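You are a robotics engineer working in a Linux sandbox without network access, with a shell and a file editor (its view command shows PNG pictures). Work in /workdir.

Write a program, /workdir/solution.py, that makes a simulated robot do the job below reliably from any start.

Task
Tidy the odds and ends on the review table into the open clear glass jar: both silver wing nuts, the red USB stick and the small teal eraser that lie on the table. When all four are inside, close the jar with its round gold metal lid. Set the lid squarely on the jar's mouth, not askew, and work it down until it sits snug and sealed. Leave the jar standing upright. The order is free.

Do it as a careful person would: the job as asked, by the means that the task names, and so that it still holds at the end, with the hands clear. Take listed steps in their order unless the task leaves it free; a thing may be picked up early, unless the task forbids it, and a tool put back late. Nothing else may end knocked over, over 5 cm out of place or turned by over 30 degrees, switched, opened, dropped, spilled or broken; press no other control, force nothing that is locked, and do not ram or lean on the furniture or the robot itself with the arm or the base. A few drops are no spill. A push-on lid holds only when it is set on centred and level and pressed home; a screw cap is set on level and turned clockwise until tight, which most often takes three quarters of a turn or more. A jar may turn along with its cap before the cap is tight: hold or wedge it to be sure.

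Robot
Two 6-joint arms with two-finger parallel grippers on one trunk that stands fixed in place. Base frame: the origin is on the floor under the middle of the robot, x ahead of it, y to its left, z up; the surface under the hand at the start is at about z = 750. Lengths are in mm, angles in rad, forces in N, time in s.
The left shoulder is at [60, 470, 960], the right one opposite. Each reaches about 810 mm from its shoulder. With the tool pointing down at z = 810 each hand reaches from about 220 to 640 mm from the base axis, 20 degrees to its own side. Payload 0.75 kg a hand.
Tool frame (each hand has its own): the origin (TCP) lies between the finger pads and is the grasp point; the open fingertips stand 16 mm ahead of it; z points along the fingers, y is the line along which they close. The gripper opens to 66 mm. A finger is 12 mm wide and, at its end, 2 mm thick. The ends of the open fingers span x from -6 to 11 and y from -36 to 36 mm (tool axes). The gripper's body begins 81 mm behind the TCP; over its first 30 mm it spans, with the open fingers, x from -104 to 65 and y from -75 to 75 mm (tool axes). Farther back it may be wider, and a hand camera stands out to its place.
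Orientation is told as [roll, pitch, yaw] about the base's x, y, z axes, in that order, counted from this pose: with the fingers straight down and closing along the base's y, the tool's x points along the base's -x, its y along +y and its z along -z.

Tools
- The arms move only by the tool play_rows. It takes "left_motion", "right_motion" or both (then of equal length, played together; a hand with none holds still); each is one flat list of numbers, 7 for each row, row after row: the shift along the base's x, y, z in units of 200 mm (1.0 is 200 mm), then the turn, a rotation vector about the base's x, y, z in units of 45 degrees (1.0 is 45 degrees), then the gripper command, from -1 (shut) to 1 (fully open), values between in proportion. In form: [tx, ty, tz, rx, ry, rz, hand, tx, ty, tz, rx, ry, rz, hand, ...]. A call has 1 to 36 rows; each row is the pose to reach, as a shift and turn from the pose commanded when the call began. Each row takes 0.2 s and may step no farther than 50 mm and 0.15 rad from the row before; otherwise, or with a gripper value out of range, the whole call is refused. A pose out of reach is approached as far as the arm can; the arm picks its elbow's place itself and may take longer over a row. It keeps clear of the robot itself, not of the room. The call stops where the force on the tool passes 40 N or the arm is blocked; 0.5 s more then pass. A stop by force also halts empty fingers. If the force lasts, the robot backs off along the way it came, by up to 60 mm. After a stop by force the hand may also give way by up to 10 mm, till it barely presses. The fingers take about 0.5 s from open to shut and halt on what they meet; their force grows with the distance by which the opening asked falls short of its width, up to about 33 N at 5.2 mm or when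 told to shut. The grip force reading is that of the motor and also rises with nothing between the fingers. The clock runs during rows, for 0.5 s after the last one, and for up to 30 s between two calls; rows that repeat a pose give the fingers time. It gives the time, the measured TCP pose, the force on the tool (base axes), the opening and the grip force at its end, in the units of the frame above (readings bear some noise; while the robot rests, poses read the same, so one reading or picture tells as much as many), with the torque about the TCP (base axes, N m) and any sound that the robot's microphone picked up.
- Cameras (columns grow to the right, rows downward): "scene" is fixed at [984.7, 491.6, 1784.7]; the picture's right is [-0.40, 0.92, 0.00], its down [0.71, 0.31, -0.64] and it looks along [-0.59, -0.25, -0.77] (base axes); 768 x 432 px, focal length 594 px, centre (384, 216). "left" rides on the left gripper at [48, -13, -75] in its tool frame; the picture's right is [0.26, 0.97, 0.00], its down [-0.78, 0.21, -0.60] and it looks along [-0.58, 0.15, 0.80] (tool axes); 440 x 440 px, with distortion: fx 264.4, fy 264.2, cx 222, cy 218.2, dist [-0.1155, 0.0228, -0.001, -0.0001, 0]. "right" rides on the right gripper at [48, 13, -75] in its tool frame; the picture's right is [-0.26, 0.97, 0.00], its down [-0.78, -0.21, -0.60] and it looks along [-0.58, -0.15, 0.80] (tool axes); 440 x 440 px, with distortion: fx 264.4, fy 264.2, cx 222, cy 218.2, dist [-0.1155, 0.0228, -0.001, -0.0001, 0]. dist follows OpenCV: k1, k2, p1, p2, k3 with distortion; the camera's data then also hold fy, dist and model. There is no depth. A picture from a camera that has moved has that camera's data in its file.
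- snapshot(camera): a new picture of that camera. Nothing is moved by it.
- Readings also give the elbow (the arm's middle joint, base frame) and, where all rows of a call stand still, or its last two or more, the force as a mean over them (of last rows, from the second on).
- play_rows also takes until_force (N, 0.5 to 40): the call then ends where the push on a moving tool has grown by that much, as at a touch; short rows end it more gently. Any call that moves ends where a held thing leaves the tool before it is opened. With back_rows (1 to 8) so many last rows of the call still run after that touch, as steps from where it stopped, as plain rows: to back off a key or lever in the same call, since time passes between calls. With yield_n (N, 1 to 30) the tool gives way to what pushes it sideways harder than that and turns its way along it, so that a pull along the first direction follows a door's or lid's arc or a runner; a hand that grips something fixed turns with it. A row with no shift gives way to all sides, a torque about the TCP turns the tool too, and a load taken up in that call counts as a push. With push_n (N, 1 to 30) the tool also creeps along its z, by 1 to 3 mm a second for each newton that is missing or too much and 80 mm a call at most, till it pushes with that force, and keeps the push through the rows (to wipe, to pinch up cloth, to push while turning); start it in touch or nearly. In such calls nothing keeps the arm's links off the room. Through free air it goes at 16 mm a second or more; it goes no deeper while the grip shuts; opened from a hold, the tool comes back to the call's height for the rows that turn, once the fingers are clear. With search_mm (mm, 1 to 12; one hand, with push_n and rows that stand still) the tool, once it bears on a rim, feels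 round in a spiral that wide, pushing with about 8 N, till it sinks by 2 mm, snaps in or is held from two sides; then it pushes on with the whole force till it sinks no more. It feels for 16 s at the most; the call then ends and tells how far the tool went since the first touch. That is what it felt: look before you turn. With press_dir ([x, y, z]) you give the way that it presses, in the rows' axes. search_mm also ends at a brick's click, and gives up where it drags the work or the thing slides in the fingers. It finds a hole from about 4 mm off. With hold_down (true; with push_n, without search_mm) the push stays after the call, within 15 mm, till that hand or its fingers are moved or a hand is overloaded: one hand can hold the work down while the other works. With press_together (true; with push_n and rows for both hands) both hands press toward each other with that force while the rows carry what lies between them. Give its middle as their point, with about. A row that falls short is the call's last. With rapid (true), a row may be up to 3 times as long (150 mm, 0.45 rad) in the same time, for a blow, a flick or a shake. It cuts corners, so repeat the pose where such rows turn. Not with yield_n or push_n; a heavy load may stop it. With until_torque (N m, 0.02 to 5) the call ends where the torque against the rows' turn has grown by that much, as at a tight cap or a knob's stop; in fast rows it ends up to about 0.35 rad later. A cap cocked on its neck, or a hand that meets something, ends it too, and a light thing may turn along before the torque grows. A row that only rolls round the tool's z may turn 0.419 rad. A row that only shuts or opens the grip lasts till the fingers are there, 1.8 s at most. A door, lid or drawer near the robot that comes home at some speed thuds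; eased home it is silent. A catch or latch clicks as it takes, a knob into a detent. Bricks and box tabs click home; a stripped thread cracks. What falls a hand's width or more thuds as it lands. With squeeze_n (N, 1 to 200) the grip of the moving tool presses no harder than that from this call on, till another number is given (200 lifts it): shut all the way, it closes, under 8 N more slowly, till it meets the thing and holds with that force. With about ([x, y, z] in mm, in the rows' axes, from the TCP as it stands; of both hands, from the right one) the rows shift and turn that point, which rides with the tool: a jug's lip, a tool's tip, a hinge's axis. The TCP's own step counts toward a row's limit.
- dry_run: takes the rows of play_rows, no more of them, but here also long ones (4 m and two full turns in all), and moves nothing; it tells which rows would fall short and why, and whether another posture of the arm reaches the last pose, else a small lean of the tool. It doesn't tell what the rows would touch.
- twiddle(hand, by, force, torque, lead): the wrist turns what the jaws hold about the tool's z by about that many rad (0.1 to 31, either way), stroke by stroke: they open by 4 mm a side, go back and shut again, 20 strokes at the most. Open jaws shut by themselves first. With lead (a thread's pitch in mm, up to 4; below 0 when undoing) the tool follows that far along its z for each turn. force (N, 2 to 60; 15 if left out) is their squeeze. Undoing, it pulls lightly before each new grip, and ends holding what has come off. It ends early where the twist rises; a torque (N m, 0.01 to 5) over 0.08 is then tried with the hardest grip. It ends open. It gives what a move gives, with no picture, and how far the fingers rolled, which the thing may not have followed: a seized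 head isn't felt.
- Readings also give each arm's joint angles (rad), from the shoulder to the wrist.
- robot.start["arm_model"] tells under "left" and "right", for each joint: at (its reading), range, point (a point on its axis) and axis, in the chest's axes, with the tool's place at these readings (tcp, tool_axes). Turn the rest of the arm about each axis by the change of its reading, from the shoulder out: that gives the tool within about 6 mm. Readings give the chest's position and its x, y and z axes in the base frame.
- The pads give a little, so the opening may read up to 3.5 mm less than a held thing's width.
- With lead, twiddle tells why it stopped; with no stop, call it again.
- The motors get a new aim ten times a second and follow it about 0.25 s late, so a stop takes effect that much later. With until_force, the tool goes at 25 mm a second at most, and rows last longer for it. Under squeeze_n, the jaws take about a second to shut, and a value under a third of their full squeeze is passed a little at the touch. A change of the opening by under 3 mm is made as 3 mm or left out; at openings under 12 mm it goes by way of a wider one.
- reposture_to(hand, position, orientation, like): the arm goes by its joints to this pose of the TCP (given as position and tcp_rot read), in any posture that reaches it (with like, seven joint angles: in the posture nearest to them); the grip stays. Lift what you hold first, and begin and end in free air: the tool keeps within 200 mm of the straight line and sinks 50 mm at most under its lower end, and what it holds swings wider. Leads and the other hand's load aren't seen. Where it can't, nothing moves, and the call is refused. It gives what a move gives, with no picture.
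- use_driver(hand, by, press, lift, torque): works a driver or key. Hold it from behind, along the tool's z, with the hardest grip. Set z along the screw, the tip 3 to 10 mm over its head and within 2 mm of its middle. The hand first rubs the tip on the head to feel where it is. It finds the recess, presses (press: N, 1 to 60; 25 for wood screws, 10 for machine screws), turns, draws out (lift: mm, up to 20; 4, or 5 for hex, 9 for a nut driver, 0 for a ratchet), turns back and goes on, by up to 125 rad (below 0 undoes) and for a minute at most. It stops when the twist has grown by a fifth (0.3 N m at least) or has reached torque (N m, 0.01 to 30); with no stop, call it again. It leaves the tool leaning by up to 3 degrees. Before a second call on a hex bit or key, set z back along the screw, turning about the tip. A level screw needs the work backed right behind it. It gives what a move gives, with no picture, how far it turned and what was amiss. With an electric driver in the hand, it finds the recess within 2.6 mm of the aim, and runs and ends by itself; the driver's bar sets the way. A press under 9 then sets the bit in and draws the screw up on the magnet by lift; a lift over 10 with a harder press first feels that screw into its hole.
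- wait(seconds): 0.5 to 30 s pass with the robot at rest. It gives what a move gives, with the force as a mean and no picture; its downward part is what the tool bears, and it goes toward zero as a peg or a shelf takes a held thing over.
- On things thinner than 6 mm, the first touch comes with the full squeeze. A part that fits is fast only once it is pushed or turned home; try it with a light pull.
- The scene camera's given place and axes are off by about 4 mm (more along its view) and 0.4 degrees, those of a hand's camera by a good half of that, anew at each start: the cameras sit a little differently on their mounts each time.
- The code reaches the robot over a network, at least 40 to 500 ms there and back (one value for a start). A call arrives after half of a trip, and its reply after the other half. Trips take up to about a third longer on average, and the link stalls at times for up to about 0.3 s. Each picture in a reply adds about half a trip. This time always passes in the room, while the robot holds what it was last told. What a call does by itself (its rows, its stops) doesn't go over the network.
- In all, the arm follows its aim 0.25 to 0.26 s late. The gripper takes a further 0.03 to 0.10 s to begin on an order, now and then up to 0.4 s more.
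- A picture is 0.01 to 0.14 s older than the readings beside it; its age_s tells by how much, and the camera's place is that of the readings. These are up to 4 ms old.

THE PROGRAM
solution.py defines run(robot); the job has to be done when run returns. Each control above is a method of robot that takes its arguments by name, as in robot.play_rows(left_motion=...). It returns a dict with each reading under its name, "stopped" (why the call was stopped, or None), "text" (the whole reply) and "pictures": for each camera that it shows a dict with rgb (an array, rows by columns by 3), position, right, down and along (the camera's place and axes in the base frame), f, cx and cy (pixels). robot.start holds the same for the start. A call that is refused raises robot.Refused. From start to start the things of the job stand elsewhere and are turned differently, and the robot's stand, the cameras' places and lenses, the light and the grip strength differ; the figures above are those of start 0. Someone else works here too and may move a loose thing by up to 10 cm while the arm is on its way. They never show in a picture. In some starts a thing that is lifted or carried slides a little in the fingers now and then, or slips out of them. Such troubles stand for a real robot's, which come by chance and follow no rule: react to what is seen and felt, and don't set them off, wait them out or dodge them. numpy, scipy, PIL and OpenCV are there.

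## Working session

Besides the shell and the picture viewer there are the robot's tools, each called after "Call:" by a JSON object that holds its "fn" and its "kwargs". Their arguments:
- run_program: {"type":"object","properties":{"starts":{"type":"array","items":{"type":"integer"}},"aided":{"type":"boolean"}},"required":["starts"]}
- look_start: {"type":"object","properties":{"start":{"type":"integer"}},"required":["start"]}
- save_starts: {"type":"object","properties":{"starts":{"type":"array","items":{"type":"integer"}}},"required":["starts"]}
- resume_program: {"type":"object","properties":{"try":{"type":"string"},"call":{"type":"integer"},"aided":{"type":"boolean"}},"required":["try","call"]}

Start 0 reads:
time: 0.0
left_position: [322.9, 720.4, 1018.0]
left_tcp_rot: [-0.026, 0.026, 0.0]
left_force: [-0.2, -0.4, -0.6]
left_wrist_torque: [0.01, 0.05, -0.03]
left_width: 66.0
left_finger_force: 0.2
left_joint angles: [-0.761, 0.045, 0.0, 1.656, 0.0, 1.477, -0.761]
left_elbow: [113.0, 521.0, 1257.0]
right_position: [314.3, -162.7, 1055.6]
right_tcp_rot: [-0.009, 0.007, 0.004]
right_force: [0.1, -0.3, 0.5]
right_wrist_torque: [0.05, -0.01, 0.0]
right_width: 66.0
right_finger_force: 0.1
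right_joint angles: [0.88, 0.141, 0.0, 1.407, 0.0, 1.606, 0.876]
right_elbow: [124.0, -392.1, 1249.0]
chest position: [0.1, -0.1, 960.1]
chest axes: [[1.0, 0.0, 0.0], [0.0, 1.0, 0.0], [0.0, 0.0, 1.0]]
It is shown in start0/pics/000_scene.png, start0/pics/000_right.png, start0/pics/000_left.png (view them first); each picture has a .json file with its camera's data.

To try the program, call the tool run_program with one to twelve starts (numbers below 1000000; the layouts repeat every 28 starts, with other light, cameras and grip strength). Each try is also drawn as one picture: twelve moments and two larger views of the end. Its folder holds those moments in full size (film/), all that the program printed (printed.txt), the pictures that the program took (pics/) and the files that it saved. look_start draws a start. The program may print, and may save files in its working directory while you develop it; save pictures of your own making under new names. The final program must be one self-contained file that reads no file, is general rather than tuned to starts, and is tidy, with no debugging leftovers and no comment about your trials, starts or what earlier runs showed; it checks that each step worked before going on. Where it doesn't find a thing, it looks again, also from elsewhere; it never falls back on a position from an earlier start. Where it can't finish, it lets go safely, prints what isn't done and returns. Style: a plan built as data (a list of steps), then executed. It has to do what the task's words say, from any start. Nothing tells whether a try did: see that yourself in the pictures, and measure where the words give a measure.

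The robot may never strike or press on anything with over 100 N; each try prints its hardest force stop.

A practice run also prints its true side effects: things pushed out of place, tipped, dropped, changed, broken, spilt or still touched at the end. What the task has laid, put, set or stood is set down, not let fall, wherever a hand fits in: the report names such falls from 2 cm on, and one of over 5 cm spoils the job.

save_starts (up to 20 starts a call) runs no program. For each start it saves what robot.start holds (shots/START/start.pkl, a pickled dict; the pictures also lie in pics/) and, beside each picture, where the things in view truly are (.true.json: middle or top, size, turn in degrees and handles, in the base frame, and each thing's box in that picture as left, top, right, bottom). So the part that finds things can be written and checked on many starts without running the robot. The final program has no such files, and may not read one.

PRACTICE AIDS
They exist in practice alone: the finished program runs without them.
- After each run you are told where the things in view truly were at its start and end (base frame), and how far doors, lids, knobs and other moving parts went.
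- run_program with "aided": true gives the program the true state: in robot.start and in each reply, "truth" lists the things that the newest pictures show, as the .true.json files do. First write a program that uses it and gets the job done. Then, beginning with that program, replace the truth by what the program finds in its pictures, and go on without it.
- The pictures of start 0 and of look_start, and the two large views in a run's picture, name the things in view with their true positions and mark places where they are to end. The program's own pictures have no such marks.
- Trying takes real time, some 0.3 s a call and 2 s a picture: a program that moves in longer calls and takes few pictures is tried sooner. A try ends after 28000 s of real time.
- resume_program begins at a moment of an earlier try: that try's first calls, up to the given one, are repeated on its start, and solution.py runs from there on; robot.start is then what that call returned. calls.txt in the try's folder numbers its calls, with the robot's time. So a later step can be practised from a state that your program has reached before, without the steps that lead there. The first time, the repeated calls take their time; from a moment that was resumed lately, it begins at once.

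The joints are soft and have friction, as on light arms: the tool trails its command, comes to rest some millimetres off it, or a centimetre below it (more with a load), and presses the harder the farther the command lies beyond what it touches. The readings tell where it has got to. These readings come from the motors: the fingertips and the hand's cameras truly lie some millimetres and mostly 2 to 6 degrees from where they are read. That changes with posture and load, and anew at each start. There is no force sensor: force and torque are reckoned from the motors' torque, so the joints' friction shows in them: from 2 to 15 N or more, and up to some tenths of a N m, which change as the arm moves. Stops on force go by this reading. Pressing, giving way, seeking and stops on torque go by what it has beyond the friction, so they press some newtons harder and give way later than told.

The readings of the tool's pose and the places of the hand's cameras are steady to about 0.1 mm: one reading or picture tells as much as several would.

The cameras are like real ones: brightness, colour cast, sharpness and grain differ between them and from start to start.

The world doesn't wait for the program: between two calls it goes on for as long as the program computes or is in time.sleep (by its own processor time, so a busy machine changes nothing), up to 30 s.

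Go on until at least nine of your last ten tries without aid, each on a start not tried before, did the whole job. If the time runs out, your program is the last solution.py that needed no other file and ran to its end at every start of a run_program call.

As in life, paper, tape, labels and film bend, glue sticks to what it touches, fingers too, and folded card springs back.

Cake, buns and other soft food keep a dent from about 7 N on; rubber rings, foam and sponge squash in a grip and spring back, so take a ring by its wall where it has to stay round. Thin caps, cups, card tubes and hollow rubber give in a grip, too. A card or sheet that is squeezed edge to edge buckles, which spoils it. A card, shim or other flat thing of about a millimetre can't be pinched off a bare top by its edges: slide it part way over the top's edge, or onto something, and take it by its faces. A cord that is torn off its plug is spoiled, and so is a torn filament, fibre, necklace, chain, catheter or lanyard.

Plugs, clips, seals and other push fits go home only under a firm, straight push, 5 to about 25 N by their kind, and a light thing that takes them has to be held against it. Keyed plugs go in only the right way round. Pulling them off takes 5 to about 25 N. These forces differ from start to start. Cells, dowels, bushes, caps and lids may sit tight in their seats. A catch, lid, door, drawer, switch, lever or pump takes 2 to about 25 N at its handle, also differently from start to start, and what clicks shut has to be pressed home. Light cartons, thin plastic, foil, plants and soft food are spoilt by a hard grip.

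```bash
cd /workdir; ls -laR . | head -50; cat start0/pics/*.json; nproc; python3 -V; pip list 2>/dev/null
```

```text
.:
total 16
drwxr-xr-x  4 agent agent 4096 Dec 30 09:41 .
drwxr-xr-x 22 root  root  4096 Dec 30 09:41 ..
drwxr-xr-x  2 agent agent 4096 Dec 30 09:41 pics
drwxr-xr-x  3 agent agent 4096 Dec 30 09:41 start0

./pics:
total 8
drwxr-xr-x 2 agent agent 4096 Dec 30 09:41 .
drwxr-xr-x 4 agent agent 4096 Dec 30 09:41 ..

./start0:
total 12
drwxr-xr-x 3 agent agent 4096 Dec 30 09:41 .
drwxr-xr-x 4 agent agent 4096 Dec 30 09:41 ..
drwxr-xr-x 2 agent agent 4096 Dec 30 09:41 pics

./start0/pics:
total 1040
drwxr-xr-x 2 agent agent   4096 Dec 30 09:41 .
drwxr-xr-x 3 agent agent   4096 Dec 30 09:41 ..
-rw-r--r-- 1 agent agent    276 Jan  1  1970 000_left.json
-rw-r--r-- 1 agent agent 231243 Jan  1  1970 000_left.png
-rw-r--r-- 1 agent agent    277 Jan  1  1970 000_right.json
-rw-r--r-- 1 agent agent 298355 Jan  1  1970 000_right.png
-rw-r--r-- 1 agent agent    196 Jan  1  1970 000_scene.json
-rw-r--r-- 1 agent agent 511110 Jan  1  1970 000_scene.png
{"position": [277.7, 711.0, 1093.8], "right": [-0.2579, 0.9661, -0.0175], "down": [0.7909, 0.2214, 0.5704], "along": [0.5549, 0.1333, -0.8212], "f": 264.4, "cx": 222.0, "cy": 218.2, "fy": 264.2, "dist": [-0.1155, 0.0228, -0.001, -0.0001, 0], "model": "radial", "age_s": 0.015}{"position": [267.1, -149.5, 1131.0], "right": [0.2514, 0.9678, -0.0096], "down": [0.7805, -0.197, 0.5933], "along": [0.5723, -0.1567, -0.8049], "f": 264.4, "cx": 222.0, "cy": 218.2, "fy": 264.2, "dist": [-0.1155, 0.0228, -0.001, -0.0001, 0], "model": "radial", "age_s": 0.043}{"position": [984.7, 491.6, 1784.7], "right": [-0.3994, 0.9168, 0.0], "down": [0.7057, 0.3074, -0.6384], "along": [-0.5853, -0.2549, -0.7697], "f": 593.5, "cx": 384.0, "cy": 216.0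, "age_s": 0.018}2
Python 3.13.15
```

View /workdir/start0/pics/000_scene.png

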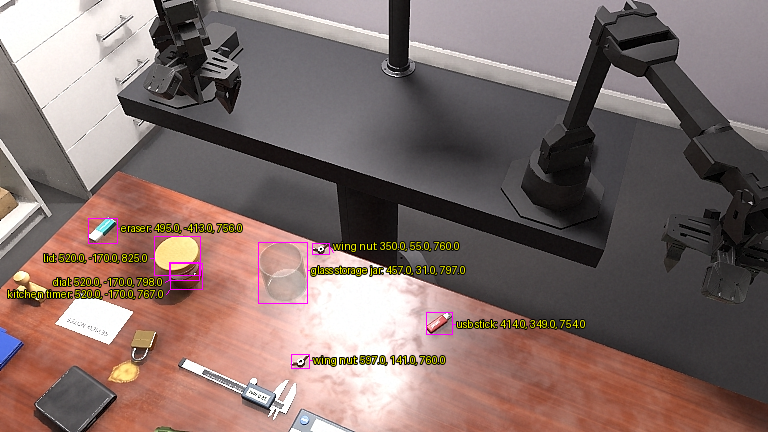

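View /workdir/start0/pics/000_right.png

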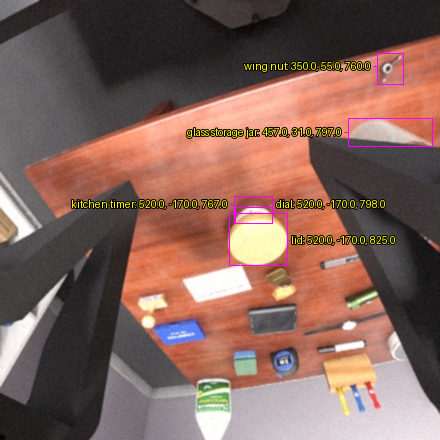

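View /workdir/start0/pics/000_left.png

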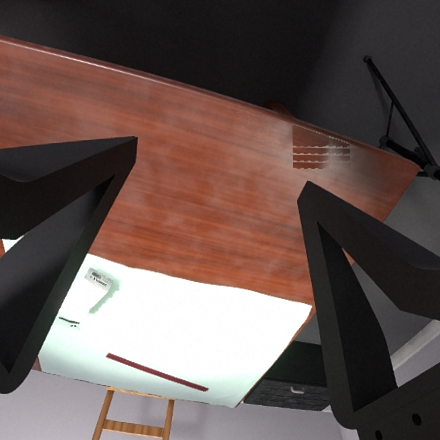

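Call:
{"fn": "save_starts", "kwargs": {"starts": [0,1,2,3,4,5,6,7,8,9,10,11,12,13,14,15,16,17,18,19]}}

```text
shots/0: start.pkl, pics/000_scene.true.json, pics/000_right.true.json, pics/000_left.true.json
shots/1: start.pkl, pics/000_scene.true.json, pics/000_right.true.json, pics/000_left.true.json
shots/2: start.pkl, pics/000_scene.true.json, pics/000_right.true.json, pics/000_left.true.json
shots/3: start.pkl, pics/000_scene.true.json, pics/000_right.true.json, pics/000_left.true.json
shots/4: start.pkl, pics/000_scene.true.json, pics/000_right.true.json, pics/000_left.true.json
shots/5: start.pkl, pics/000_scene.true.json, pics/000_right.true.json, pics/000_left.true.json
shots/6: start.pkl, pics/000_scene.true.json, pics/000_right.true.json, pics/000_left.true.json
shots/7: start.pkl, pics/000_scene.true.json, pics/000_right.true.json, pics/000_left.true.json
shots/8: start.pkl, pics/000_scene.true.json, pics/000_right.true.json, pics/000_left.true.json
shots/9: start.pkl, pics/000_scene.true.json, pics/000_right.true.json, pics/000_left.true.json
shots/10: start.pkl, pics/000_scene.true.json, pics/000_right.true.json, pics/000_left.true.json
shots/11: start.pkl, pics/000_scene.true.json, pics/000_right.true.json, pics/000_left.true.json
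shots/12: start.pkl, pics/000_scene.true.json, pics/000_right.true.json, pics/000_left.true.json
shots/13: start.pkl, pics/000_scene.true.json, pics/000_right.true.json, pics/000_left.true.json
shots/14: start.pkl, pics/000_scene.true.json, pics/000_right.true.json, pics/000_left.true.json
shots/15: start.pkl, pics/000_scene.true.json, pics/000_right.true.json, pics/000_left.true.json
shots/16: start.pkl, pics/000_scene.true.json, pics/000_right.true.json, pics/000_left.true.json
shots/17: start.pkl, pics/000_scene.true.json, pics/000_right.true.json, pics/000_left.true.json
shots/18: start.pkl, pics/000_scene.true.json, pics/000_right.true.json, pics/000_left.true.json
shots/19: start.pkl, pics/000_scene.true.json, pics/000_right.true.json, pics/000_left.true.json
```

```bash
cd /workdir; ls; python3 -c "
import numpy, scipy, cv2, PIL; print(numpy.__version__, scipy.__version__, cv2.__version__, PIL.__version__)"; python3 -c "import sklearn" ; python3 -c "import torch"; python3 -c "import matplotlib"; free -g; which gcc g++ cc
```

```text
pics
shots
start0
2.3.5 1.16.1 4.12.0 12.3.0
               total        used        free      shared  buff/cache   available
Mem:               3           0           3           0           0           3
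Swap:              0           0           0Traceback (most recent call last):
  File "<string>", line 1, in <module>
    import sklearn
ModuleNotFoundError: No module named 'sklearn'
Traceback (most recent call last):
  File "<string>", line 1, in <module>
    import torch
ModuleNotFoundError: No module named 'torch'
Traceback (most recent call last):
  File "<string>", line 1, in <module>
    import matplotlib
ModuleNotFoundError: No module named 'matplotlib'
which: no gcc in (/usr/local/sbin:/usr/local/bin:/usr/sbin:/usr/bin:/sbin:/bin)
which: no g++ in (/usr/local/sbin:/usr/local/bin:/usr/sbin:/usr/bin:/sbin:/bin)
which: no cc in (/usr/local/sbin:/usr/local/bin:/usr/sbin:/usr/bin:/sbin:/bin)
```

Call:
{"fn": "save_starts", "kwargs": {"starts": [20,21,22,23,24,25,26,27,28,29,30,31,32,33,34,35,36,37,38,39]}}

```text
shots/20: start.pkl, pics/000_scene.true.json, pics/000_right.true.json, pics/000_left.true.json
shots/21: start.pkl, pics/000_scene.true.json, pics/000_right.true.json, pics/000_left.true.json
shots/22: start.pkl, pics/000_scene.true.json, pics/000_right.true.json, pics/000_left.true.json
shots/23: start.pkl, pics/000_scene.true.json, pics/000_right.true.json, pics/000_left.true.json
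shots/24: start.pkl, pics/000_scene.true.json, pics/000_right.true.json, pics/000_left.true.json
shots/25: start.pkl, pics/000_scene.true.json, pics/000_right.true.json, pics/000_left.true.json
shots/26: start.pkl, pics/000_scene.true.json, pics/000_right.true.json, pics/000_left.true.json
shots/27: start.pkl, pics/000_scene.true.json, pics/000_right.true.json, pics/000_left.true.json
shots/28: start.pkl, pics/000_scene.true.json, pics/000_right.true.json, pics/000_left.true.json
shots/29: start.pkl, pics/000_scene.true.json, pics/000_right.true.json, pics/000_left.true.json
shots/30: start.pkl, pics/000_scene.true.json, pics/000_right.true.json, pics/000_left.true.json
shots/31: start.pkl, pics/000_scene.true.json, pics/000_right.true.json, pics/000_left.true.json
shots/32: start.pkl, pics/000_scene.true.json, pics/000_right.true.json, pics/000_left.true.json
shots/33: start.pkl, pics/000_scene.true.json, pics/000_right.true.json, pics/000_left.true.json
shots/34: start.pkl, pics/000_scene.true.json, pics/000_right.true.json, pics/000_left.true.json
shots/35: start.pkl, pics/000_scene.true.json, pics/000_right.true.json, pics/000_left.true.json
shots/36: start.pkl, pics/000_scene.true.json, pics/000_right.true.json, pics/000_left.true.json
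shots/37: start.pkl, pics/000_scene.true.json, pics/000_right.true.json, pics/000_left.true.json
shots/38: start.pkl, pics/000_scene.true.json, pics/000_right.true.json, pics/000_left.true.json
shots/39: start.pkl, pics/000_scene.true.json, pics/000_right.true.json, pics/000_left.true.json
```

```bash
cd /workdir; ls shots/0 shots/0/pics; cat shots/0/pics/000_scene.true.json; echo; python3 -c "
import pickle
d=pickle.load(open('shots/0/start.pkl','rb'))
for k,v in d.items():
    if k=='pictures':
        for c,p in v.items(): print(c,{a:(b if a!='rgb' else b.shape) for a,b in p.items()})
    else: print(k,repr(v))
"
```

```text
shots/0:
pics
start.pkl

shots/0/pics:
000_left.json
000_left.png
000_left.true.json
000_right.json
000_right.png
000_right.true.json
000_scene.json
000_scene.png
000_scene.true.json
{"time_s": 0.0, "things": [{"name": "wing nut", "centre": [597.0, 141.0, 760.0], "size": [38.0, 12.0, 19.0], "yaw": -36.0, "tilt": 0, "foot_top_z": [750.0, 769.0], "box": [291, 354, 309, 368]}, {"name": "glass storage jar", "centre": [457.0, 31.0, 797.0], "size": [85.0, 85.0, 94.0], "yaw": 167.0, "tilt": 0, "foot_top_z": [750.0, 844.0], "box": [258, 242, 307, 303]}, {"name": "wing nut", "centre": [350.0, 55.0, 760.0], "size": [38.0, 12.0, 19.0], "yaw": 138.0, "tilt": 0, "foot_top_z": [750.0, 769.0], "box": [312, 243, 329, 254]}, {"name": "usb stick", "centre": [414.0, 349.0, 754.0], "size": [58.0, 18.0, 9.0], "yaw": 152.0, "tilt": 0, "foot_top_z": [750.0, 759.0], "box": [426, 312, 452, 334]}, {"name": "eraser", "centre": [495.0, -413.0, 756.0], "size": [62.0, 22.0, 12.0], "yaw": -5.0, "tilt": 0, "foot_top_z": [750.0, 762.0], "box": [88, 218, 117, 243]}, {"name": "lid", "centre": [520.0, -170.0, 825.0], "size": [85.0, 85.0, 25.0], "yaw": -90.0, "tilt": 0, "foot_top_z":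 [812.0, 837.0], "box": [154, 236, 200, 275]}, {"name": "dial", "centre": [520.0, -170.0, 798.0], "moves": "turns", "axis": [0.0, 0.0, -1.0], "pivot": [520.0, -170.0, 789.0], "now": 0.0, "shut_open": [0.0, 355.0], "box": [169, 262, 199, 280]}, {"name": "kitchen timer", "centre": [520.0, -170.0, 767.0], "size": [62.0, 62.0, 34.0], "yaw": -90.0, "tilt": 0, "foot_top_z": [750.0, 784.0], "box": [170, 263, 202, 289]}]}
stopped None
text 'time: 0.0\nleft_position: [322.9, 720.4, 1018.0]\nleft_tcp_rot: [-0.026, 0.026, 0.0]\nleft_force: [-0.2, -0.4, -0.6]\nleft_wrist_torque: [0.01, 0.05, -0.03]\nleft_width: 66.0\nleft_finger_force: 0.2\nleft_joint angles: [-0.761, 0.045, 0.0, 1.656, 0.0, 1.477, -0.761]\nleft_elbow: [113.0, 521.0, 1257.0]\nright_position: [314.3, -162.7, 1055.6]\nright_tcp_rot: [-0.009, 0.007, 0.004]\nright_force: [0.1, -0.3, 0.5]\nright_wrist_torque: [0.05, -0.01, 0.0]\nright_width: 66.0\nright_finger_force: 0.1\nright_joint angles: [0.88, 0.141, 0.0, 1.407, 0.0, 1.606, 0.876]\nright_elbow: [124.0, -392.1, 1249.0]\nchest position: [0.1, -0.1, 960.1]\nchest axes: [[1.0, 0.0, 0.0], [0.0, 1.0, 0.0], [0.0, 0.0, 1.0]]'
time 0.0
left_position [322.9, 720.4, 1018.0]
left_tcp_rot [-0.026, 0.026, 0.0]
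left_force [-0.2, -0.4, -0.6]
left_wrist_torque [0.01, 0.05, -0.03]
left_width 66.0
left_finger_force 0.2
left_joint angles [-0.761, 0.045, 0.0, 1.656, 0.0, 1.477, -0.761]
left_elbow [113.0, 521.0, 1257.0]
right_position [314.3, -162.7, 1055.6]
right_tcp_rot [-0.009, 0.007, 0.004]
right_force [0.1, -0.3, 0.5]
right_wrist_torque [0.05, -0.01, 0.0]
right_width 66.0
right_finger_force 0.1
right_joint angles [0.88, 0.141, 0.0, 1.407, 0.0, 1.606, 0.876]
right_elbow [124.0, -392.1, 1249.0]
chest position [0.1, -0.1, 960.1]
chest axes [[1.0, 0.0, 0.0], [0.0, 1.0, 0.0], [0.0, 0.0, 1.0]]
scene {'position': array([ 984.7,  491.6, 1784.7]), 'right': array([-0.3994,  0.9168,  0.    ]), 'down': array([ 0.7057,  0.3074, -0.6384]), 'along': array([-0.5853, -0.2549, -0.7697]), 'f': 593.5, 'cx': 384.0, 'cy': 216.0, 'age_s': 0.018, 'rgb': (432, 768, 3)}
right {'position': array([ 267.1, -149.5, 1131. ]), 'right': array([ 0.2514,  0.9678, -0.0096]), 'down': array([ 0.7805, -0.197 ,  0.5933]), 'along': array([ 0.5723, -0.1567, -0.8049]), 'f': 264.4, 'cx': 222.0, 'cy': 218.2, 'fy': 264.2, 'dist': array([-1.155e-01,  2.280e-02, -1.000e-03, -1.000e-04,  0.000e+00]), 'model': 'radial', 'age_s': 0.043, 'rgb': (440, 440, 3)}
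left {'position': array([ 277.7,  711. , 1093.8]), 'right': array([-0.2579,  0.9661, -0.0175]), 'down': array([0.7909, 0.2214, 0.5704]), 'along': array([ 0.5549,  0.1333, -0.8212]), 'f': 264.4, 'cx': 222.0, 'cy': 218.2, 'fy': 264.2, 'dist': array([-1.155e-01,  2.280e-02, -1.000e-03, -1.000e-04,  0.000e+00]), 'model': 'radial', 'age_s': 0.015, 'rgb': (440, 440, 3)}
arm_model {'left': {'at': [-0.76131, 0.04573, 0.0, 1.65684, -0.00052, 1.4769, -0.76131], 'range': [[-3.05433, 3.05433], [-1.81514, 1.22173], [0.0, 0.0], [0.03491, 3.10669], [-3.05433, 3.05433], [-1.8326, 2.19911], [-3.05433, 3.05433]], 'point': [[60.0, 470.0, -48.0], [60.0, 470.0, 0.0], [60.0, 470.0, 0.0], [113.0, 520.5, 297.0], [256.5, 657.3, 270.7], [328.3, 725.7, 257.5], [325.4, 723.0, 152.8]], 'axis': [[0.0, 0.0, -1.0], [-0.6899, 0.7239, 0.0], [0.0, 0.0, 0.0], [-0.6899, 0.7239, 0.0], [-0.7176, -0.6839, 0.1315], [-0.6899, 0.724, 0.0004], [0.0278, 0.0259, 0.9993]], 'slides': [False, False, False, False, False, False, False], 'tcp': [322.8, 720.5, 57.9], 'tool_axes': [[-0.9996, -0.0004, 0.027], [-0.0011, 0.9997, -0.0259], [-0.027, -0.0259, -0.9993]]}, 'right': {'at': [0.87965, 0.14067, 0.0, 1.40691, -0.00017, 1.60535, 0.87528], 'range': [[-3.05433, 3.05433], [-1.81514, 1.22173], [0.0, 0.0], [0.03491, 3.10669], [-3.05433, 3.05433], [-1.8326, 2.19911], [-3.05433, 3.05433]], 'point': [[60.0, -470.0, -48.1], [60.0, -470.0, 0.0], [60.0, -470.0, 0.0], [124.4, -392.2, 288.7], [251.9, -238.1, 293.3], [315.6, -161.1, 295.6], [314.8, -162.0, 190.9]], 'axis': [[0.0, 0.0, 1.0], [-0.7705, 0.6374, 0.0], [0.0, 0.0, 0.0], [-0.7705, 0.6374, 0.0], [0.6373, 0.7703, 0.0231], [-0.7705, 0.6374, -0.0001], [-0.0071, -0.0089, -0.9999]], 'slides': [False, False, False, False, False, False, False], 'tcp': [314.2, -162.8, 95.9], 'tool_axes':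 [[-1.0, -0.0034, 0.0064], [-0.0035, 1.0, -0.0088], [-0.0063, -0.0088, -0.9999]]}}
```

```bash
cd /workdir; python3 -c "
import json,pickle
for s in range(40):
    d=json.load(open(f'shots/{s}/pics/000_scene.true.json'))
    st=pickle.load(open(f'shots/{s}/start.pkl','rb'))
    print(s, 'L',st['left_position'],'R',st['right_position'],st['chest position'],st['scene']['position'] if 'scene' in st else st['pictures']['scene']['position'])
    for t in d['things']:
        print('    ',t['name'],t['centre'],t.get('size'),t.get('yaw'),t.get('tilt'),t.get('foot_top_z'))
" > truth_list.txt; head -130 truth_list.txt
python3 -c "
import cv2,numpy as np
for k in range(0,28,6):
    ims=[cv2.imread(f'/workdir/shots/{s}/pics/000_scene.png') for s in range(k,k+6)]
    cv2.imwrite(f'/workdir/pics/m{k}.png',np.vstack([np.hstack(ims[i:i+2]) for i in (0,2,4)]))
"
```

```text
0 L [322.9, 720.4, 1018.0] R [314.3, -162.7, 1055.6] [0.1, -0.1, 960.1] [ 984.7  491.6 1784.7]
     wing nut [597.0, 141.0, 760.0] [38.0, 12.0, 19.0] -36.0 0 [750.0, 769.0]
     glass storage jar [457.0, 31.0, 797.0] [85.0, 85.0, 94.0] 167.0 0 [750.0, 844.0]
     wing nut [350.0, 55.0, 760.0] [38.0, 12.0, 19.0] 138.0 0 [750.0, 769.0]
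     usb stick [414.0, 349.0, 754.0] [58.0, 18.0, 9.0] 152.0 0 [750.0, 759.0]
     eraser [495.0, -413.0, 756.0] [62.0, 22.0, 12.0] -5.0 0 [750.0, 762.0]
     lid [520.0, -170.0, 825.0] [85.0, 85.0, 25.0] -90.0 0 [812.0, 837.0]
     dial [520.0, -170.0, 798.0] None None None None
     kitchen timer [520.0, -170.0, 767.0] [62.0, 62.0, 34.0] -90.0 0 [750.0, 784.0]
1 L [262.5, 123.8, 1081.5] R [333.7, -118.4, 1051.8] [-0.1, 0.2, 960.1] [1147.6  -95.7 1469.3]
     wing nut [405.0, 157.0, 760.0] [38.0, 12.0, 19.0] -134.0 0 [750.0, 769.0]
     glass storage jar [384.0, -44.0, 797.0] [85.0, 85.0, 94.0] -58.0 0 [750.0, 844.0]
     wing nut [510.0, 98.0, 760.0] [38.0, 12.0, 19.0] -149.0 0 [750.0, 769.0]
     usb stick [394.0, 357.0, 754.0] [58.0, 18.0, 9.0] -32.0 0 [750.0, 759.0]
     eraser [596.0, -308.0, 756.0] [62.0, 22.0, 12.0] 165.0 0 [750.0, 762.0]
     lid [520.0, -170.0, 825.0] [85.0, 85.0, 25.0] -90.0 0 [812.0, 837.0]
     dial [520.0, -170.0, 798.0] None None None None
     kitchen timer [520.0, -170.0, 767.0] [62.0, 62.0, 34.0] -90.0 0 [750.0, 784.0]
2 L [334.0, 116.7, 1052.0] R [273.0, -98.2, 1082.2] [-0.1, -0.0, 960.1] [ 713.5  419.9 1622.1]
     wing nut [414.0, 236.0, 760.0] [38.0, 12.0, 19.0] -126.0 0 [750.0, 769.0]
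     glass storage jar [480.0, -56.0, 797.0] [85.0, 85.0, 94.0] -11.0 0 [750.0, 844.0]
     wing nut [500.0, 182.0, 760.0] [38.0, 12.0, 19.0] 119.0 0 [750.0, 769.0]
     usb stick [578.0, 243.0, 754.0] [58.0, 18.0, 9.0] 123.0 0 [750.0, 759.0]
     eraser [501.0, -385.0, 756.0] [62.0, 22.0, 12.0] -81.0 0 [750.0, 762.0]
     lid [520.0, -170.0, 825.0] [85.0, 85.0, 25.0] -90.0 0 [812.0, 837.0]
     dial [520.0, -170.0, 798.0] None None None None
     kitchen timer [520.0, -170.0, 767.0] [62.0, 62.0, 34.0] -90.0 0 [750.0, 784.0]
3 L [307.5, 174.8, 1076.3] R [339.8, -99.0, 1029.3] [-0.0, 0.1, 960.1] [ 667.1  522.2 1583.9]
     wing nut [451.0, 167.0, 760.0] [38.0, 12.0, 19.0] -40.0 0 [750.0, 769.0]
     glass storage jar [341.0, 7.0, 797.0] [85.0, 85.0, 94.0] -32.0 0 [750.0, 844.0]
     wing nut [462.0, 241.0, 760.0] [38.0, 12.0, 19.0] 102.0 0 [750.0, 769.0]
     usb stick [354.0, 345.0, 754.0] [58.0, 18.0, 9.0] -73.0 0 [750.0, 759.0]
     eraser [392.0, -350.0, 756.0] [62.0, 22.0, 12.0] -3.0 0 [750.0, 762.0]
     lid [470.0, -120.0, 825.0] [85.0, 85.0, 25.0] -90.0 0 [812.0, 837.0]
     dial [470.0, -120.0, 798.0] None None None None
     kitchen timer [470.0, -120.0, 767.0] [62.0, 62.0, 34.0] -90.0 0 [750.0, 784.0]
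     padlock [640.0, -100.0, 757.0] [40.0, 62.0, 15.0] -70.0 0 [750.0, 765.0]
     index card [625.0, -230.0, 751.0] [127.0, 76.0, 2.0] -87.0 0 [750.0, 752.0]
4 L [268.5, 111.2, 1072.6] R [391.9, -224.2, 1029.9] [-0.1, 0.1, 960.0] [ 793.9  489.9 1551.5]
     wing nut [447.0, 113.0, 760.0] [38.0, 12.0, 19.0] -176.0 0 [750.0, 769.0]
     glass storage jar [348.0, -85.0, 797.0] [85.0, 85.0, 94.0] 112.0 0 [750.0, 844.0]
     wing nut [356.0, 96.0, 760.0] [38.0, 12.0, 19.0] 142.0 0 [750.0, 769.0]
     usb stick [365.0, 330.0, 754.0] [58.0, 18.0, 9.0] 46.0 0 [750.0, 759.0]
     eraser [496.0, -246.0, 756.0] [62.0, 22.0, 12.0] -151.0 0 [750.0, 762.0]
     lid [470.0, -170.0, 825.0] [85.0, 85.0, 25.0] -90.0 0 [812.0, 837.0]
     dial [470.0, -170.0, 798.0] None None None None
     kitchen timer [470.0, -170.0, 767.0] [62.0, 62.0, 34.0] -90.0 0 [750.0, 784.0]
     padlock [640.0, -150.0, 757.0] [40.0, 62.0, 15.0] -70.0 0 [750.0, 765.0]
     index card [625.0, -280.0, 751.0] [127.0, 76.0, 2.0] -87.0 0 [750.0, 752.0]
     rubber stamp [630.0, -430.0, 785.0] [60.0, 28.0, 71.0] -90.0 0 [750.0, 821.0]
5 L [316.7, 158.9, 1029.7] R [332.7, -121.2, 1030.3] [0.0, 0.1, 959.9] [1088.1  -94.3 1463.4]
     wing nut [581.0, 111.0, 760.0] [38.0, 12.0, 19.0] 44.0 0 [750.0, 769.0]
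     glass storage jar [464.0, 13.0, 797.0] [85.0, 85.0, 94.0] -142.0 0 [750.0, 844.0]
     wing nut [367.0, 153.0, 760.0] [38.0, 12.0, 19.0] 33.0 0 [750.0, 769.0]
     usb stick [445.0, 396.0, 754.0] [58.0, 18.0, 9.0] 84.0 0 [750.0, 759.0]
     eraser [381.0, -266.0, 756.0] [62.0, 22.0, 12.0] -125.0 0 [750.0, 762.0]
     lid [520.0, -170.0, 825.0] [85.0, 85.0, 25.0] -90.0 0 [812.0, 837.0]
     dial [520.0, -170.0, 798.0] None None None None
     kitchen timer [520.0, -170.0, 767.0] [62.0, 62.0, 34.0] -90.0 0 [750.0, 784.0]
     padlock [690.0, -150.0, 757.0] [40.0, 62.0, 15.0] -70.0 0 [750.0, 765.0]
6 L [366.3, 201.8, 1030.1] R [337.2, -107.7, 1029.1] [0.1, -0.1, 959.9] [1068.4  183.7 1413.7]
     wing nut [417.0, 169.0, 760.0] [38.0, 12.0, 19.0] -4.0 0 [750.0, 769.0]
     glass storage jar [385.0, -29.0, 797.0] [85.0, 85.0, 94.0] -156.0 0 [750.0, 844.0]
     wing nut [408.0, 288.0, 760.0] [38.0, 12.0, 19.0] 34.0 0 [750.0, 769.0]
     usb stick [500.0, 171.0, 754.0] [58.0, 18.0, 9.0] -1.0 0 [750.0, 759.0]
     eraser [504.0, -359.0, 756.0] [62.0, 22.0, 12.0] 95.0 0 [750.0, 762.0]
     lid [470.0, -170.0, 825.0] [85.0, 85.0, 25.0] -90.0 0 [812.0, 837.0]
     dial [470.0, -170.0, 798.0] None None None None
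     kitchen timer [470.0, -170.0, 767.0] [62.0, 62.0, 34.0] -90.0 0 [750.0, 784.0]
     tare button [644.0, 204.0, 768.0] None None None None
     calliper slider [633.0, 106.0, 757.0] None None None None
     scale power button [644.0, 296.0, 768.0] None None None None
     padlock [640.0, -150.0, 757.0] [40.0, 62.0, 15.0] -70.0 0 [750.0, 765.0]
     digital calliper [624.0, 49.0, 754.0] [230.0, 74.0, 8.0] -90.0 0 [750.0, 757.0]
     digital scale [700.0, 250.0, 760.0] [128.0, 150.0, 21.0] -90.0 0 [750.0, 771.0]
     index card [625.0, -280.0, 751.0] [127.0, 76.0, 2.0] -87.0 0 [750.0, 752.0]
7 L [331.0, 126.2, 1029.7] R [265.0, -118.3, 1093.9] [0.1, 0.0, 959.9] [1039.3   35.9 1506.1]
     wing nut [373.0, 207.0, 760.0] [38.0, 12.0, 19.0] -8.0 0 [750.0, 769.0]
     glass storage jar [398.0, 7.0, 797.0] [85.0, 85.0, 94.0] -93.0 0 [750.0, 844.0]
     wing nut [500.0, 187.0, 760.0] [38.0, 12.0, 19.0] -80.0 0 [750.0, 769.0]
     usb stick [310.0, 327.0, 754.0] [58.0, 18.0, 9.0] 138.0 0 [750.0, 759.0]
     eraser [483.0, -377.0, 756.0] [62.0, 22.0, 12.0] -83.0 0 [750.0, 762.0]
     lid [470.0, -170.0, 825.0] [85.0, 85.0, 25.0] -90.0 0 [812.0, 837.0]
     dial [470.0, -170.0, 798.0] None None None None
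     kitchen timer [470.0, -170.0, 767.0] [62.0, 62.0, 34.0] -90.0 0 [750.0, 784.0]
     calliper slider [633.0, 106.0, 757.0] None None None None
     tare button [644.0, 204.0, 768.0] None None None None
     digital calliper [624.0, 49.0, 754.0] [230.0, 74.0, 8.0] -90.0 0 [750.0, 757.0]
     scale power button [644.0, 296.0, 768.0] None None None None
8 L [370.2, 195.0, 1029.8] R [335.6, -112.3, 1029.6] [0.1, -0.0, 960.0] [1022.7 -246.1 1471.5]
     wing nut [440.0, 194.0, 760.0] [38.0, 12.0, 19.0] 167.0 0 [750.0, 769.0]
     glass storage jar [385.0, 58.0, 797.0] [85.0, 85.0, 94.0] -106.0 0 [750.0, 844.0]
     wing nut [360.0, 237.0, 760.0] [38.0, 12.0, 19.0] 95.0 0 [750.0, 769.0]
     usb stick [521.0, 335.0, 754.0] [58.0, 18.0, 9.0] -105.0 0 [750.0, 759.0]
     eraser [538.0, -255.0, 756.0] [62.0, 22.0, 12.0] -56.0 0 [750.0, 762.0]
     lid [470.0, -170.0, 825.0] [85.0, 85.0, 25.0] -90.0 0 [812.0, 837.0]
     dial [470.0, -170.0, 798.0] None None None None
     kitchen timer [470.0, -170.0, 767.0] [62.0, 62.0, 34.0] -90.0 0 [750.0, 784.0]
     tare button [644.0, 204.0, 768.0] None None None None
     calliper slider [633.0, 106.0, 757.0] None None None None
     scale power button [644.0, 296.0, 768.0] None None None None
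     padlock [640.0, -150.0, 757.0] [40.0, 62.0, 15.0] -70.0 0 [750.0, 765.0]
     digital calliper [624.0, 49.0, 754.0] [230.0, 74.0, 8.0] -90.0 0 [750.0, 757.0]
     digital scale [700.0, 250.0, 760.0] [128.0, 150.0, 21.0] -90.0 0 [750.0, 771.0]
     index card [625.0, -280.0, 751.0] [127.0, 76.0, 2.0] -87.0 0 [750.0, 752.0]
9 L [317.3, 158.1, 1030.5] R [326.3, -138.3, 1030.2] [-0.0, 0.0, 959.9] [ 516.4 -643.6 1500.1]
     wing nut [420.0, 132.0, 760.0] [38.0, 12.0, 19.0] -43.0 0 [750.0, 769.0]
     glass storage jar [389.0, -5.0, 797.0] [85.0, 85.0, 94.0] 122.0 0 [750.0, 844.0]
     wing nut [493.0, 101.0, 760.0] [38.0, 12.0, 19.0] 146.0 0 [750.0, 769.0]
     usb stick [519.0, 322.0, 754.0] [58.0, 18.0, 9.0] -80.0 0 [750.0, 759.0]
     eraser [542.0, -250.0, 756.0] [62.0, 22.0, 12.0] -147.0 0 [750.0, 762.0]
     lid [520.0, -170.0, 825.0] [85.0, 85.0, 25.0] -90.0 0 [812.0, 837.0]
     dial [520.0, -170.0, 798.0] None None None None
     kitchen timer [520.0, -170.0, 767.0] [62.0, 62.0, 34.0] -90.0 0 [750.0, 784.0]
     padlock [690.0, -150.0, 757.0] [40.0, 62.0, 15.0] -70.0 0 [750.0, 765.0]
10 L [330.9, 126.9, 1029.5] R [323.3, -144.8, 1029.8] [0.2, 0.0, 960.3] [ 429.  1096.9 1572.3]
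     wing nut [505.0, 121.0, 760.0] [38.0, 12.0, 19.0] -176.0 0 [750.0, 769.0]
     glass storage jar [376.0, -42.0, 797.0] [85.0, 85.0, 94.0] 86.0 0 [750.0, 844.0]
     wing nut [377.0, 203.0, 760.0] [38.0, 12.0, 19.0] -145.0 0 [750.0, 769.0]
     usb stick [510.0, 341.0, 754.0] [58.0, 18.0, 9.0] 86.0 0 [750.0, 759.0]
     eraser [471.0, -299.0, 756.0] [62.0, 22.0, 12.0] -84.0 0 [750.0, 762.0]
     lid [520.0, -170.0, 825.0] [85.0, 85.0, 25.0] -90.0 0 [812.0, 837.0]
     dial [520.0, -170.0, 798.0] None None None None
     kitchen timer [520.0, -170.0, 767.0] [62.0, 62.0, 34.0] -90.0 0 [750.0, 784.0]
     calliper slider [683.0, 106.0, 757.0] None None None None
     padlock [690.0, -150.0, 757.0] [40.0, 62.0, 15.0] -70.0 0 [750.0, 765.0]
11 L [329.1, 131.8, 1029.3] R [325.6, -139.2, 1061.5] [-0.0, 0.0, 960.2] [ 770.1  -19.7 1643.4]
     wing nut [277.0, 185.0, 760.0] [38.0, 12.0, 19.0] -130.0 0 [750.0, 769.0]
     glass storage jar [293.0, -24.0, 797.0] [85.0, 85.0, 94.0] -157.0 0 [750.0, 844.0]
     wing nut [383.0, 133.0, 760.0] [38.0, 12.0, 19.0] -169.0 0 [750.0, 769.0]
```

View /workdir/pics/m0.png

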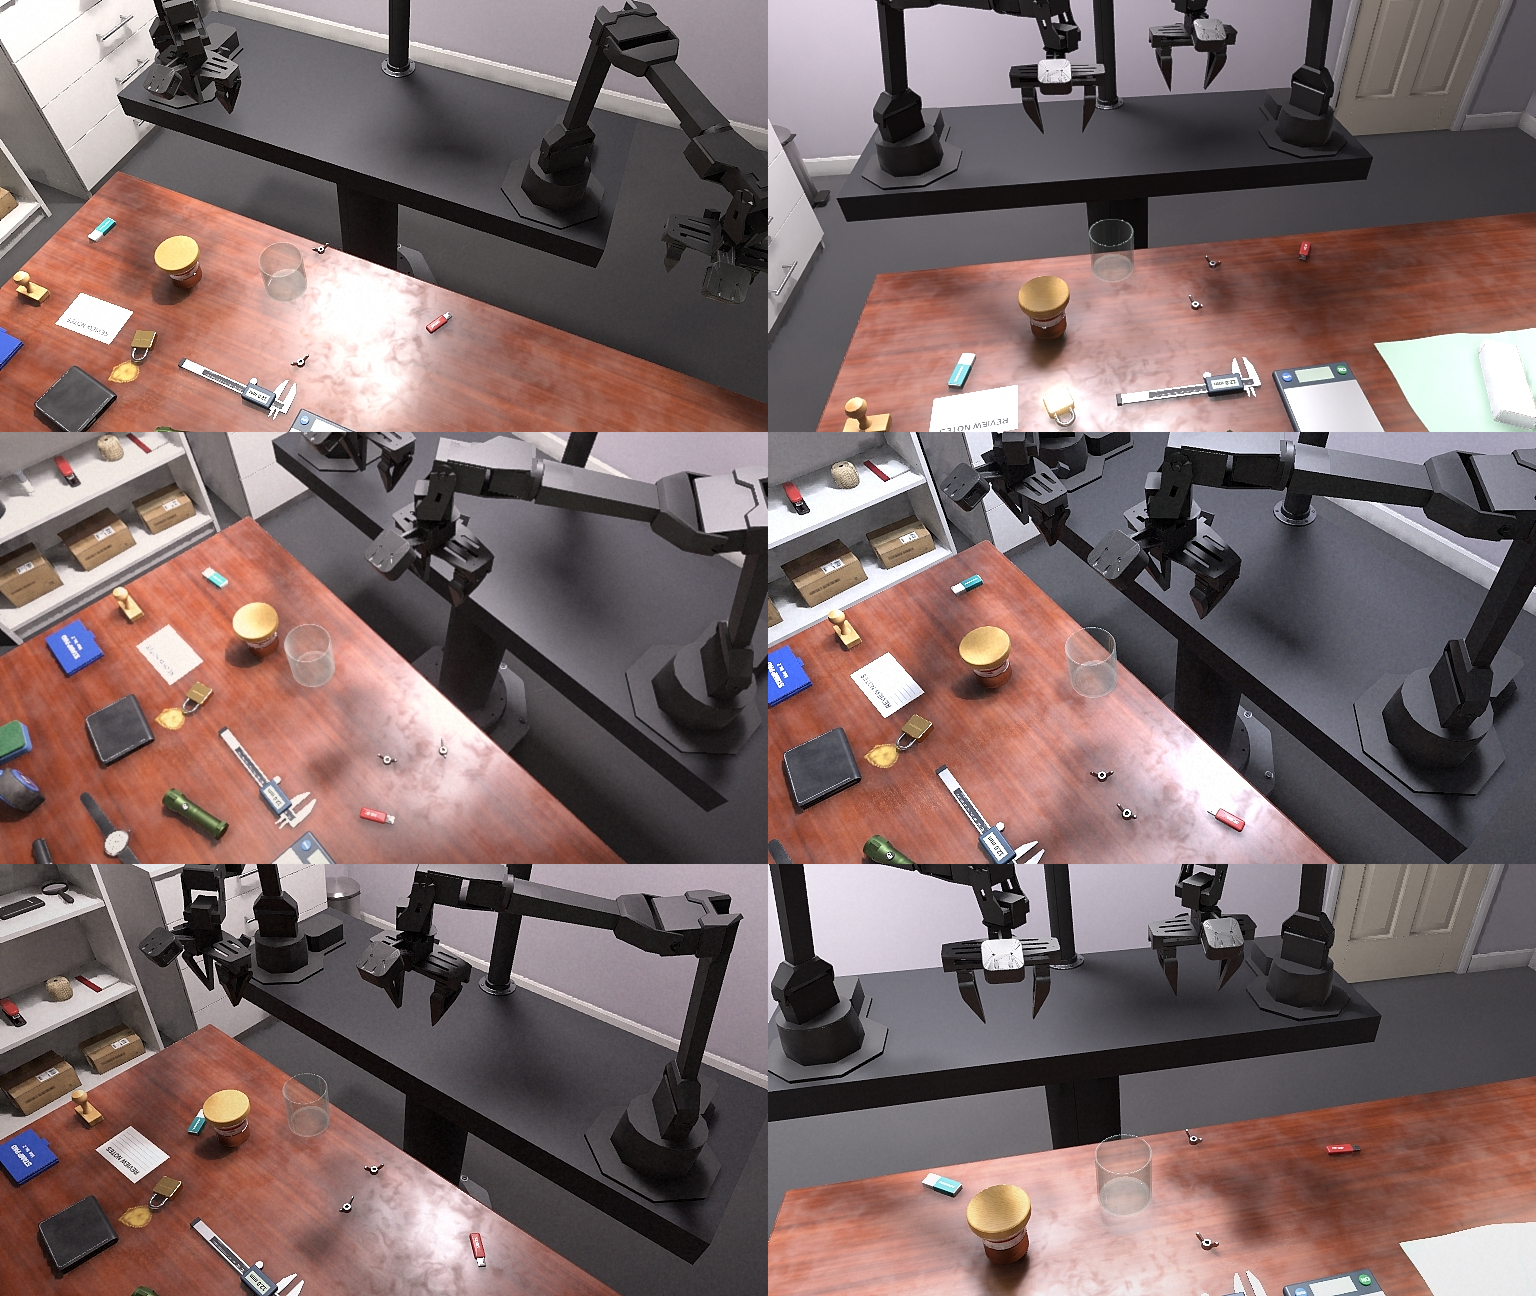

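```bash
cd /workdir; python3 -c "
import cv2,numpy as np,json
out=[]
for s in range(28):
    d=json.load(open(f'shots/{s}/pics/000_scene.true.json'))
    im=cv2.imread(f'shots/{s}/pics/000_scene.png')
    t=[t for t in d['things'] if t['name']=='lid']
    if not t: print('nolid',s); out.append(np.zeros((300,220,3),np.uint8)); continue
    b=t[0]['box']; cx=(b[0]+b[2])/2; cy=(b[1]+b[3])/2+10; w=(b[2]-b[0])*0.7
    k=110/w
    M=np.array([[k,0,110-k*cx],[0,k,150-k*cy]])
    out.append(cv2.warpAffine(im,M,(220,300),flags=cv2.INTER_CUBIC))
cv2.imwrite('pics/lids.png',np.vstack([np.hstack(out[i:i+7]) for i in range(0,28,7)]))
"; grep -E "^[0-9]| lid | jar |eraser|usb|wing" truth_list.txt | awk '{print}' | cut -c1-95 | python3 -c "
import sys,re
cur=''
for l in sys.stdin:
    if l[0].isdigit():
        print(cur); cur=l.split()[0]
    else:
        m=re.match(r'\s*(\w+).*?\[(.*?), (.*?), (.*?)\] \[.*?\] (\S+)',l); cur+=f' {m[1]}({float(m[2]):.0f},{float(m[3]):.0f},{float(m[4]):.0f};{float(m[5]):.0f})'
print(cur)
"
```

```text
0 wing(597,141,760;-36) glass(457,31,797;167) wing(350,55,760;138) usb(414,349,754;152) eraser(495,-413,756;-5) lid(520,-170,825;-90)
1 wing(405,157,760;-134) glass(384,-44,797;-58) wing(510,98,760;-149) usb(394,357,754;-32) eraser(596,-308,756;165) lid(520,-170,825;-90)
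2 wing(414,236,760;-126) glass(480,-56,797;-11) wing(500,182,760;119) usb(578,243,754;123) eraser(501,-385,756;-81) lid(520,-170,825;-90)
3 wing(451,167,760;-40) glass(341,7,797;-32) wing(462,241,760;102) usb(354,345,754;-73) eraser(392,-350,756;-3) lid(470,-120,825;-90)
4 wing(447,113,760;-176) glass(348,-85,797;112) wing(356,96,760;142) usb(365,330,754;46) eraser(496,-246,756;-151) lid(470,-170,825;-90)
5 wing(581,111,760;44) glass(464,13,797;-142) wing(367,153,760;33) usb(445,396,754;84) eraser(381,-266,756;-125) lid(520,-170,825;-90)
6 wing(417,169,760;-4) glass(385,-29,797;-156) wing(408,288,760;34) usb(500,171,754;-1) eraser(504,-359,756;95) lid(470,-170,825;-90)
7 wing(373,207,760;-8) glass(398,7,797;-93) wing(500,187,760;-80) usb(310,327,754;138) eraser(483,-377,756;-83) lid(470,-170,825;-90)
8 wing(440,194,760;167) glass(385,58,797;-106) wing(360,237,760;95) usb(521,335,754;-105) eraser(538,-255,756;-56) lid(470,-170,825;-90)
9 wing(420,132,760;-43) glass(389,-5,797;122) wing(493,101,760;146) usb(519,322,754;-80) eraser(542,-250,756;-147) lid(520,-170,825;-90)
10 wing(505,121,760;-176) glass(376,-42,797;86) wing(377,203,760;-145) usb(510,341,754;86) eraser(471,-299,756;-84) lid(520,-170,825;-90)
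11 wing(277,185,760;-130) glass(293,-24,797;-157) wing(383,133,760;-169) usb(443,304,754;120) eraser(297,-268,756;-7) lid(420,-170,825;-90)
12 wing(441,101,760;100) glass(411,6,797;-62) wing(470,198,760;57) usb(367,366,754;11) eraser(448,-337,756;13) lid(470,-170,825;-90)
13 wing(510,272,760;-27) glass(487,30,797;114) wing(410,130,760;174) usb(344,385,754;168) eraser(400,-297,756;166) lid(470,-120,825;-90)
14 wing(573,45,760;-120) glass(388,-30,797;108) wing(476,164,760;65) usb(372,306,754;-75) eraser(457,-253,756;53) lid(520,-170,825;-90)
15 wing(516,94,760;47) glass(417,-48,797;-41) wing(366,149,760;140) usb(328,275,754;-71) eraser(337,-341,756;-55) lid(470,-220,825;-90)
16 wing(378,105,760;-179) glass(351,26,797;53) wing(457,89,760;175) usb(516,267,754;-177) eraser(399,-130,756;89) lid(470,-120,825;-90)
17 wing(470,80,760;-52) glass(353,83,797;68) wing(440,323,760;-160) usb(357,393,754;25) eraser(543,-336,756;121) lid(470,-120,825;-90)
18 wing(509,170,760;80) glass(455,-47,797;129) wing(426,39,760;153) usb(386,200,754;150) eraser(546,-429,756;53) lid(520,-170,825;-90)
19 wing(548,217,760;122) glass(387,87,797;96) wing(385,220,760;-80) usb(470,192,754;-1) eraser(471,-351,756;53) lid(520,-120,825;-90)
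20 wing(508,86,760;7) glass(478,-23,797;91) wing(496,183,760;-13) usb(542,329,754;105) eraser(412,-343,756;-42) lid(470,-170,825;-90)
21 wing(321,136,760;-88) glass(412,-14,797;-53) wing(381,88,760;-69) usb(461,193,754;12) eraser(379,-183,756;-25) lid(470,-170,825;-90)
22 wing(554,97,760;13) glass(410,-48,797;-100) wing(440,242,760;-76) usb(590,274,754;-140) eraser(533,-260,756;-112) lid(520,-170,825;-90)
23 wing(333,88,760;-53) glass(486,-105,797;59) wing(322,-1,760;-65) usb(362,217,754;-144) eraser(415,-451,756;-152) lid(470,-220,825;-90)
24 wing(486,84,760;87) glass(408,-43,797;92) wing(451,178,760;-71) usb(354,300,754;-160) eraser(529,-309,756;146) lid(470,-220,825;-90)
25 wing(515,178,760;-4) glass(438,9,797;-147) wing(409,164,760;-82) usb(358,249,754;-140) eraser(434,-257,756;123) lid(520,-220,825;-90)
26 wing(453,188,760;-125) glass(379,32,797;89) wing(291,193,760;13) usb(373,398,754;-136) eraser(299,-364,756;-131) lid(420,-170,825;-90)
27 wing(449,144,760;-2) glass(445,37,797;146) wing(434,280,760;-96) usb(354,378,754;22) eraser(353,-327,756;7) lid(470,-120,825;-90)
28 wing(597,141,760;-36) glass(457,31,797;167) wing(350,55,760;138) usb(414,349,754;152) eraser(495,-413,756;-5) lid(520,-170,825;-90)
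29 wing(405,157,760;-134) glass(384,-44,797;-58) wing(510,98,760;-149) usb(394,357,754;-32) eraser(596,-308,756;165) lid(520,-170,825;-90)
30 wing(414,236,760;-126) glass(480,-56,797;-11) wing(500,182,760;119) usb(578,243,754;123) eraser(501,-385,756;-81) lid(520,-170,825;-90)
31 wing(451,167,760;-40) glass(341,7,797;-32) wing(462,241,760;102) usb(354,345,754;-73) eraser(392,-350,756;-3) lid(470,-120,825;-90)
32 wing(447,113,760;-176) glass(348,-85,797;112) wing(356,96,760;142) usb(365,330,754;46) eraser(496,-246,756;-151) lid(470,-170,825;-90)
33 wing(581,111,760;44) glass(464,13,797;-142) wing(367,153,760;33) usb(445,396,754;84) eraser(381,-266,756;-125) lid(520,-170,825;-90)
34 wing(417,169,760;-4) glass(385,-29,797;-156) wing(408,288,760;34) usb(500,171,754;-1) eraser(504,-359,756;95) lid(470,-170,825;-90)
35 wing(373,207,760;-8) glass(398,7,797;-93) wing(500,187,760;-80) usb(310,327,754;138) eraser(483,-377,756;-83) lid(470,-170,825;-90)
36 wing(440,194,760;167) glass(385,58,797;-106) wing(360,237,760;95) usb(521,335,754;-105) eraser(538,-255,756;-56) lid(470,-170,825;-90)
37 wing(420,132,760;-43) glass(389,-5,797;122) wing(493,101,760;146) usb(519,322,754;-80) eraser(542,-250,756;-147) lid(520,-170,825;-90)
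38 wing(505,121,760;-176) glass(376,-42,797;86) wing(377,203,760;-145) usb(510,341,754;86) eraser(471,-299,756;-84) lid(520,-170,825;-90)
39 wing(277,185,760;-130) glass(293,-24,797;-157) wing(383,133,760;-169) usb(443,304,754;120) eraser(297,-268,756;-7) lid(420,-170,825;-90)
```

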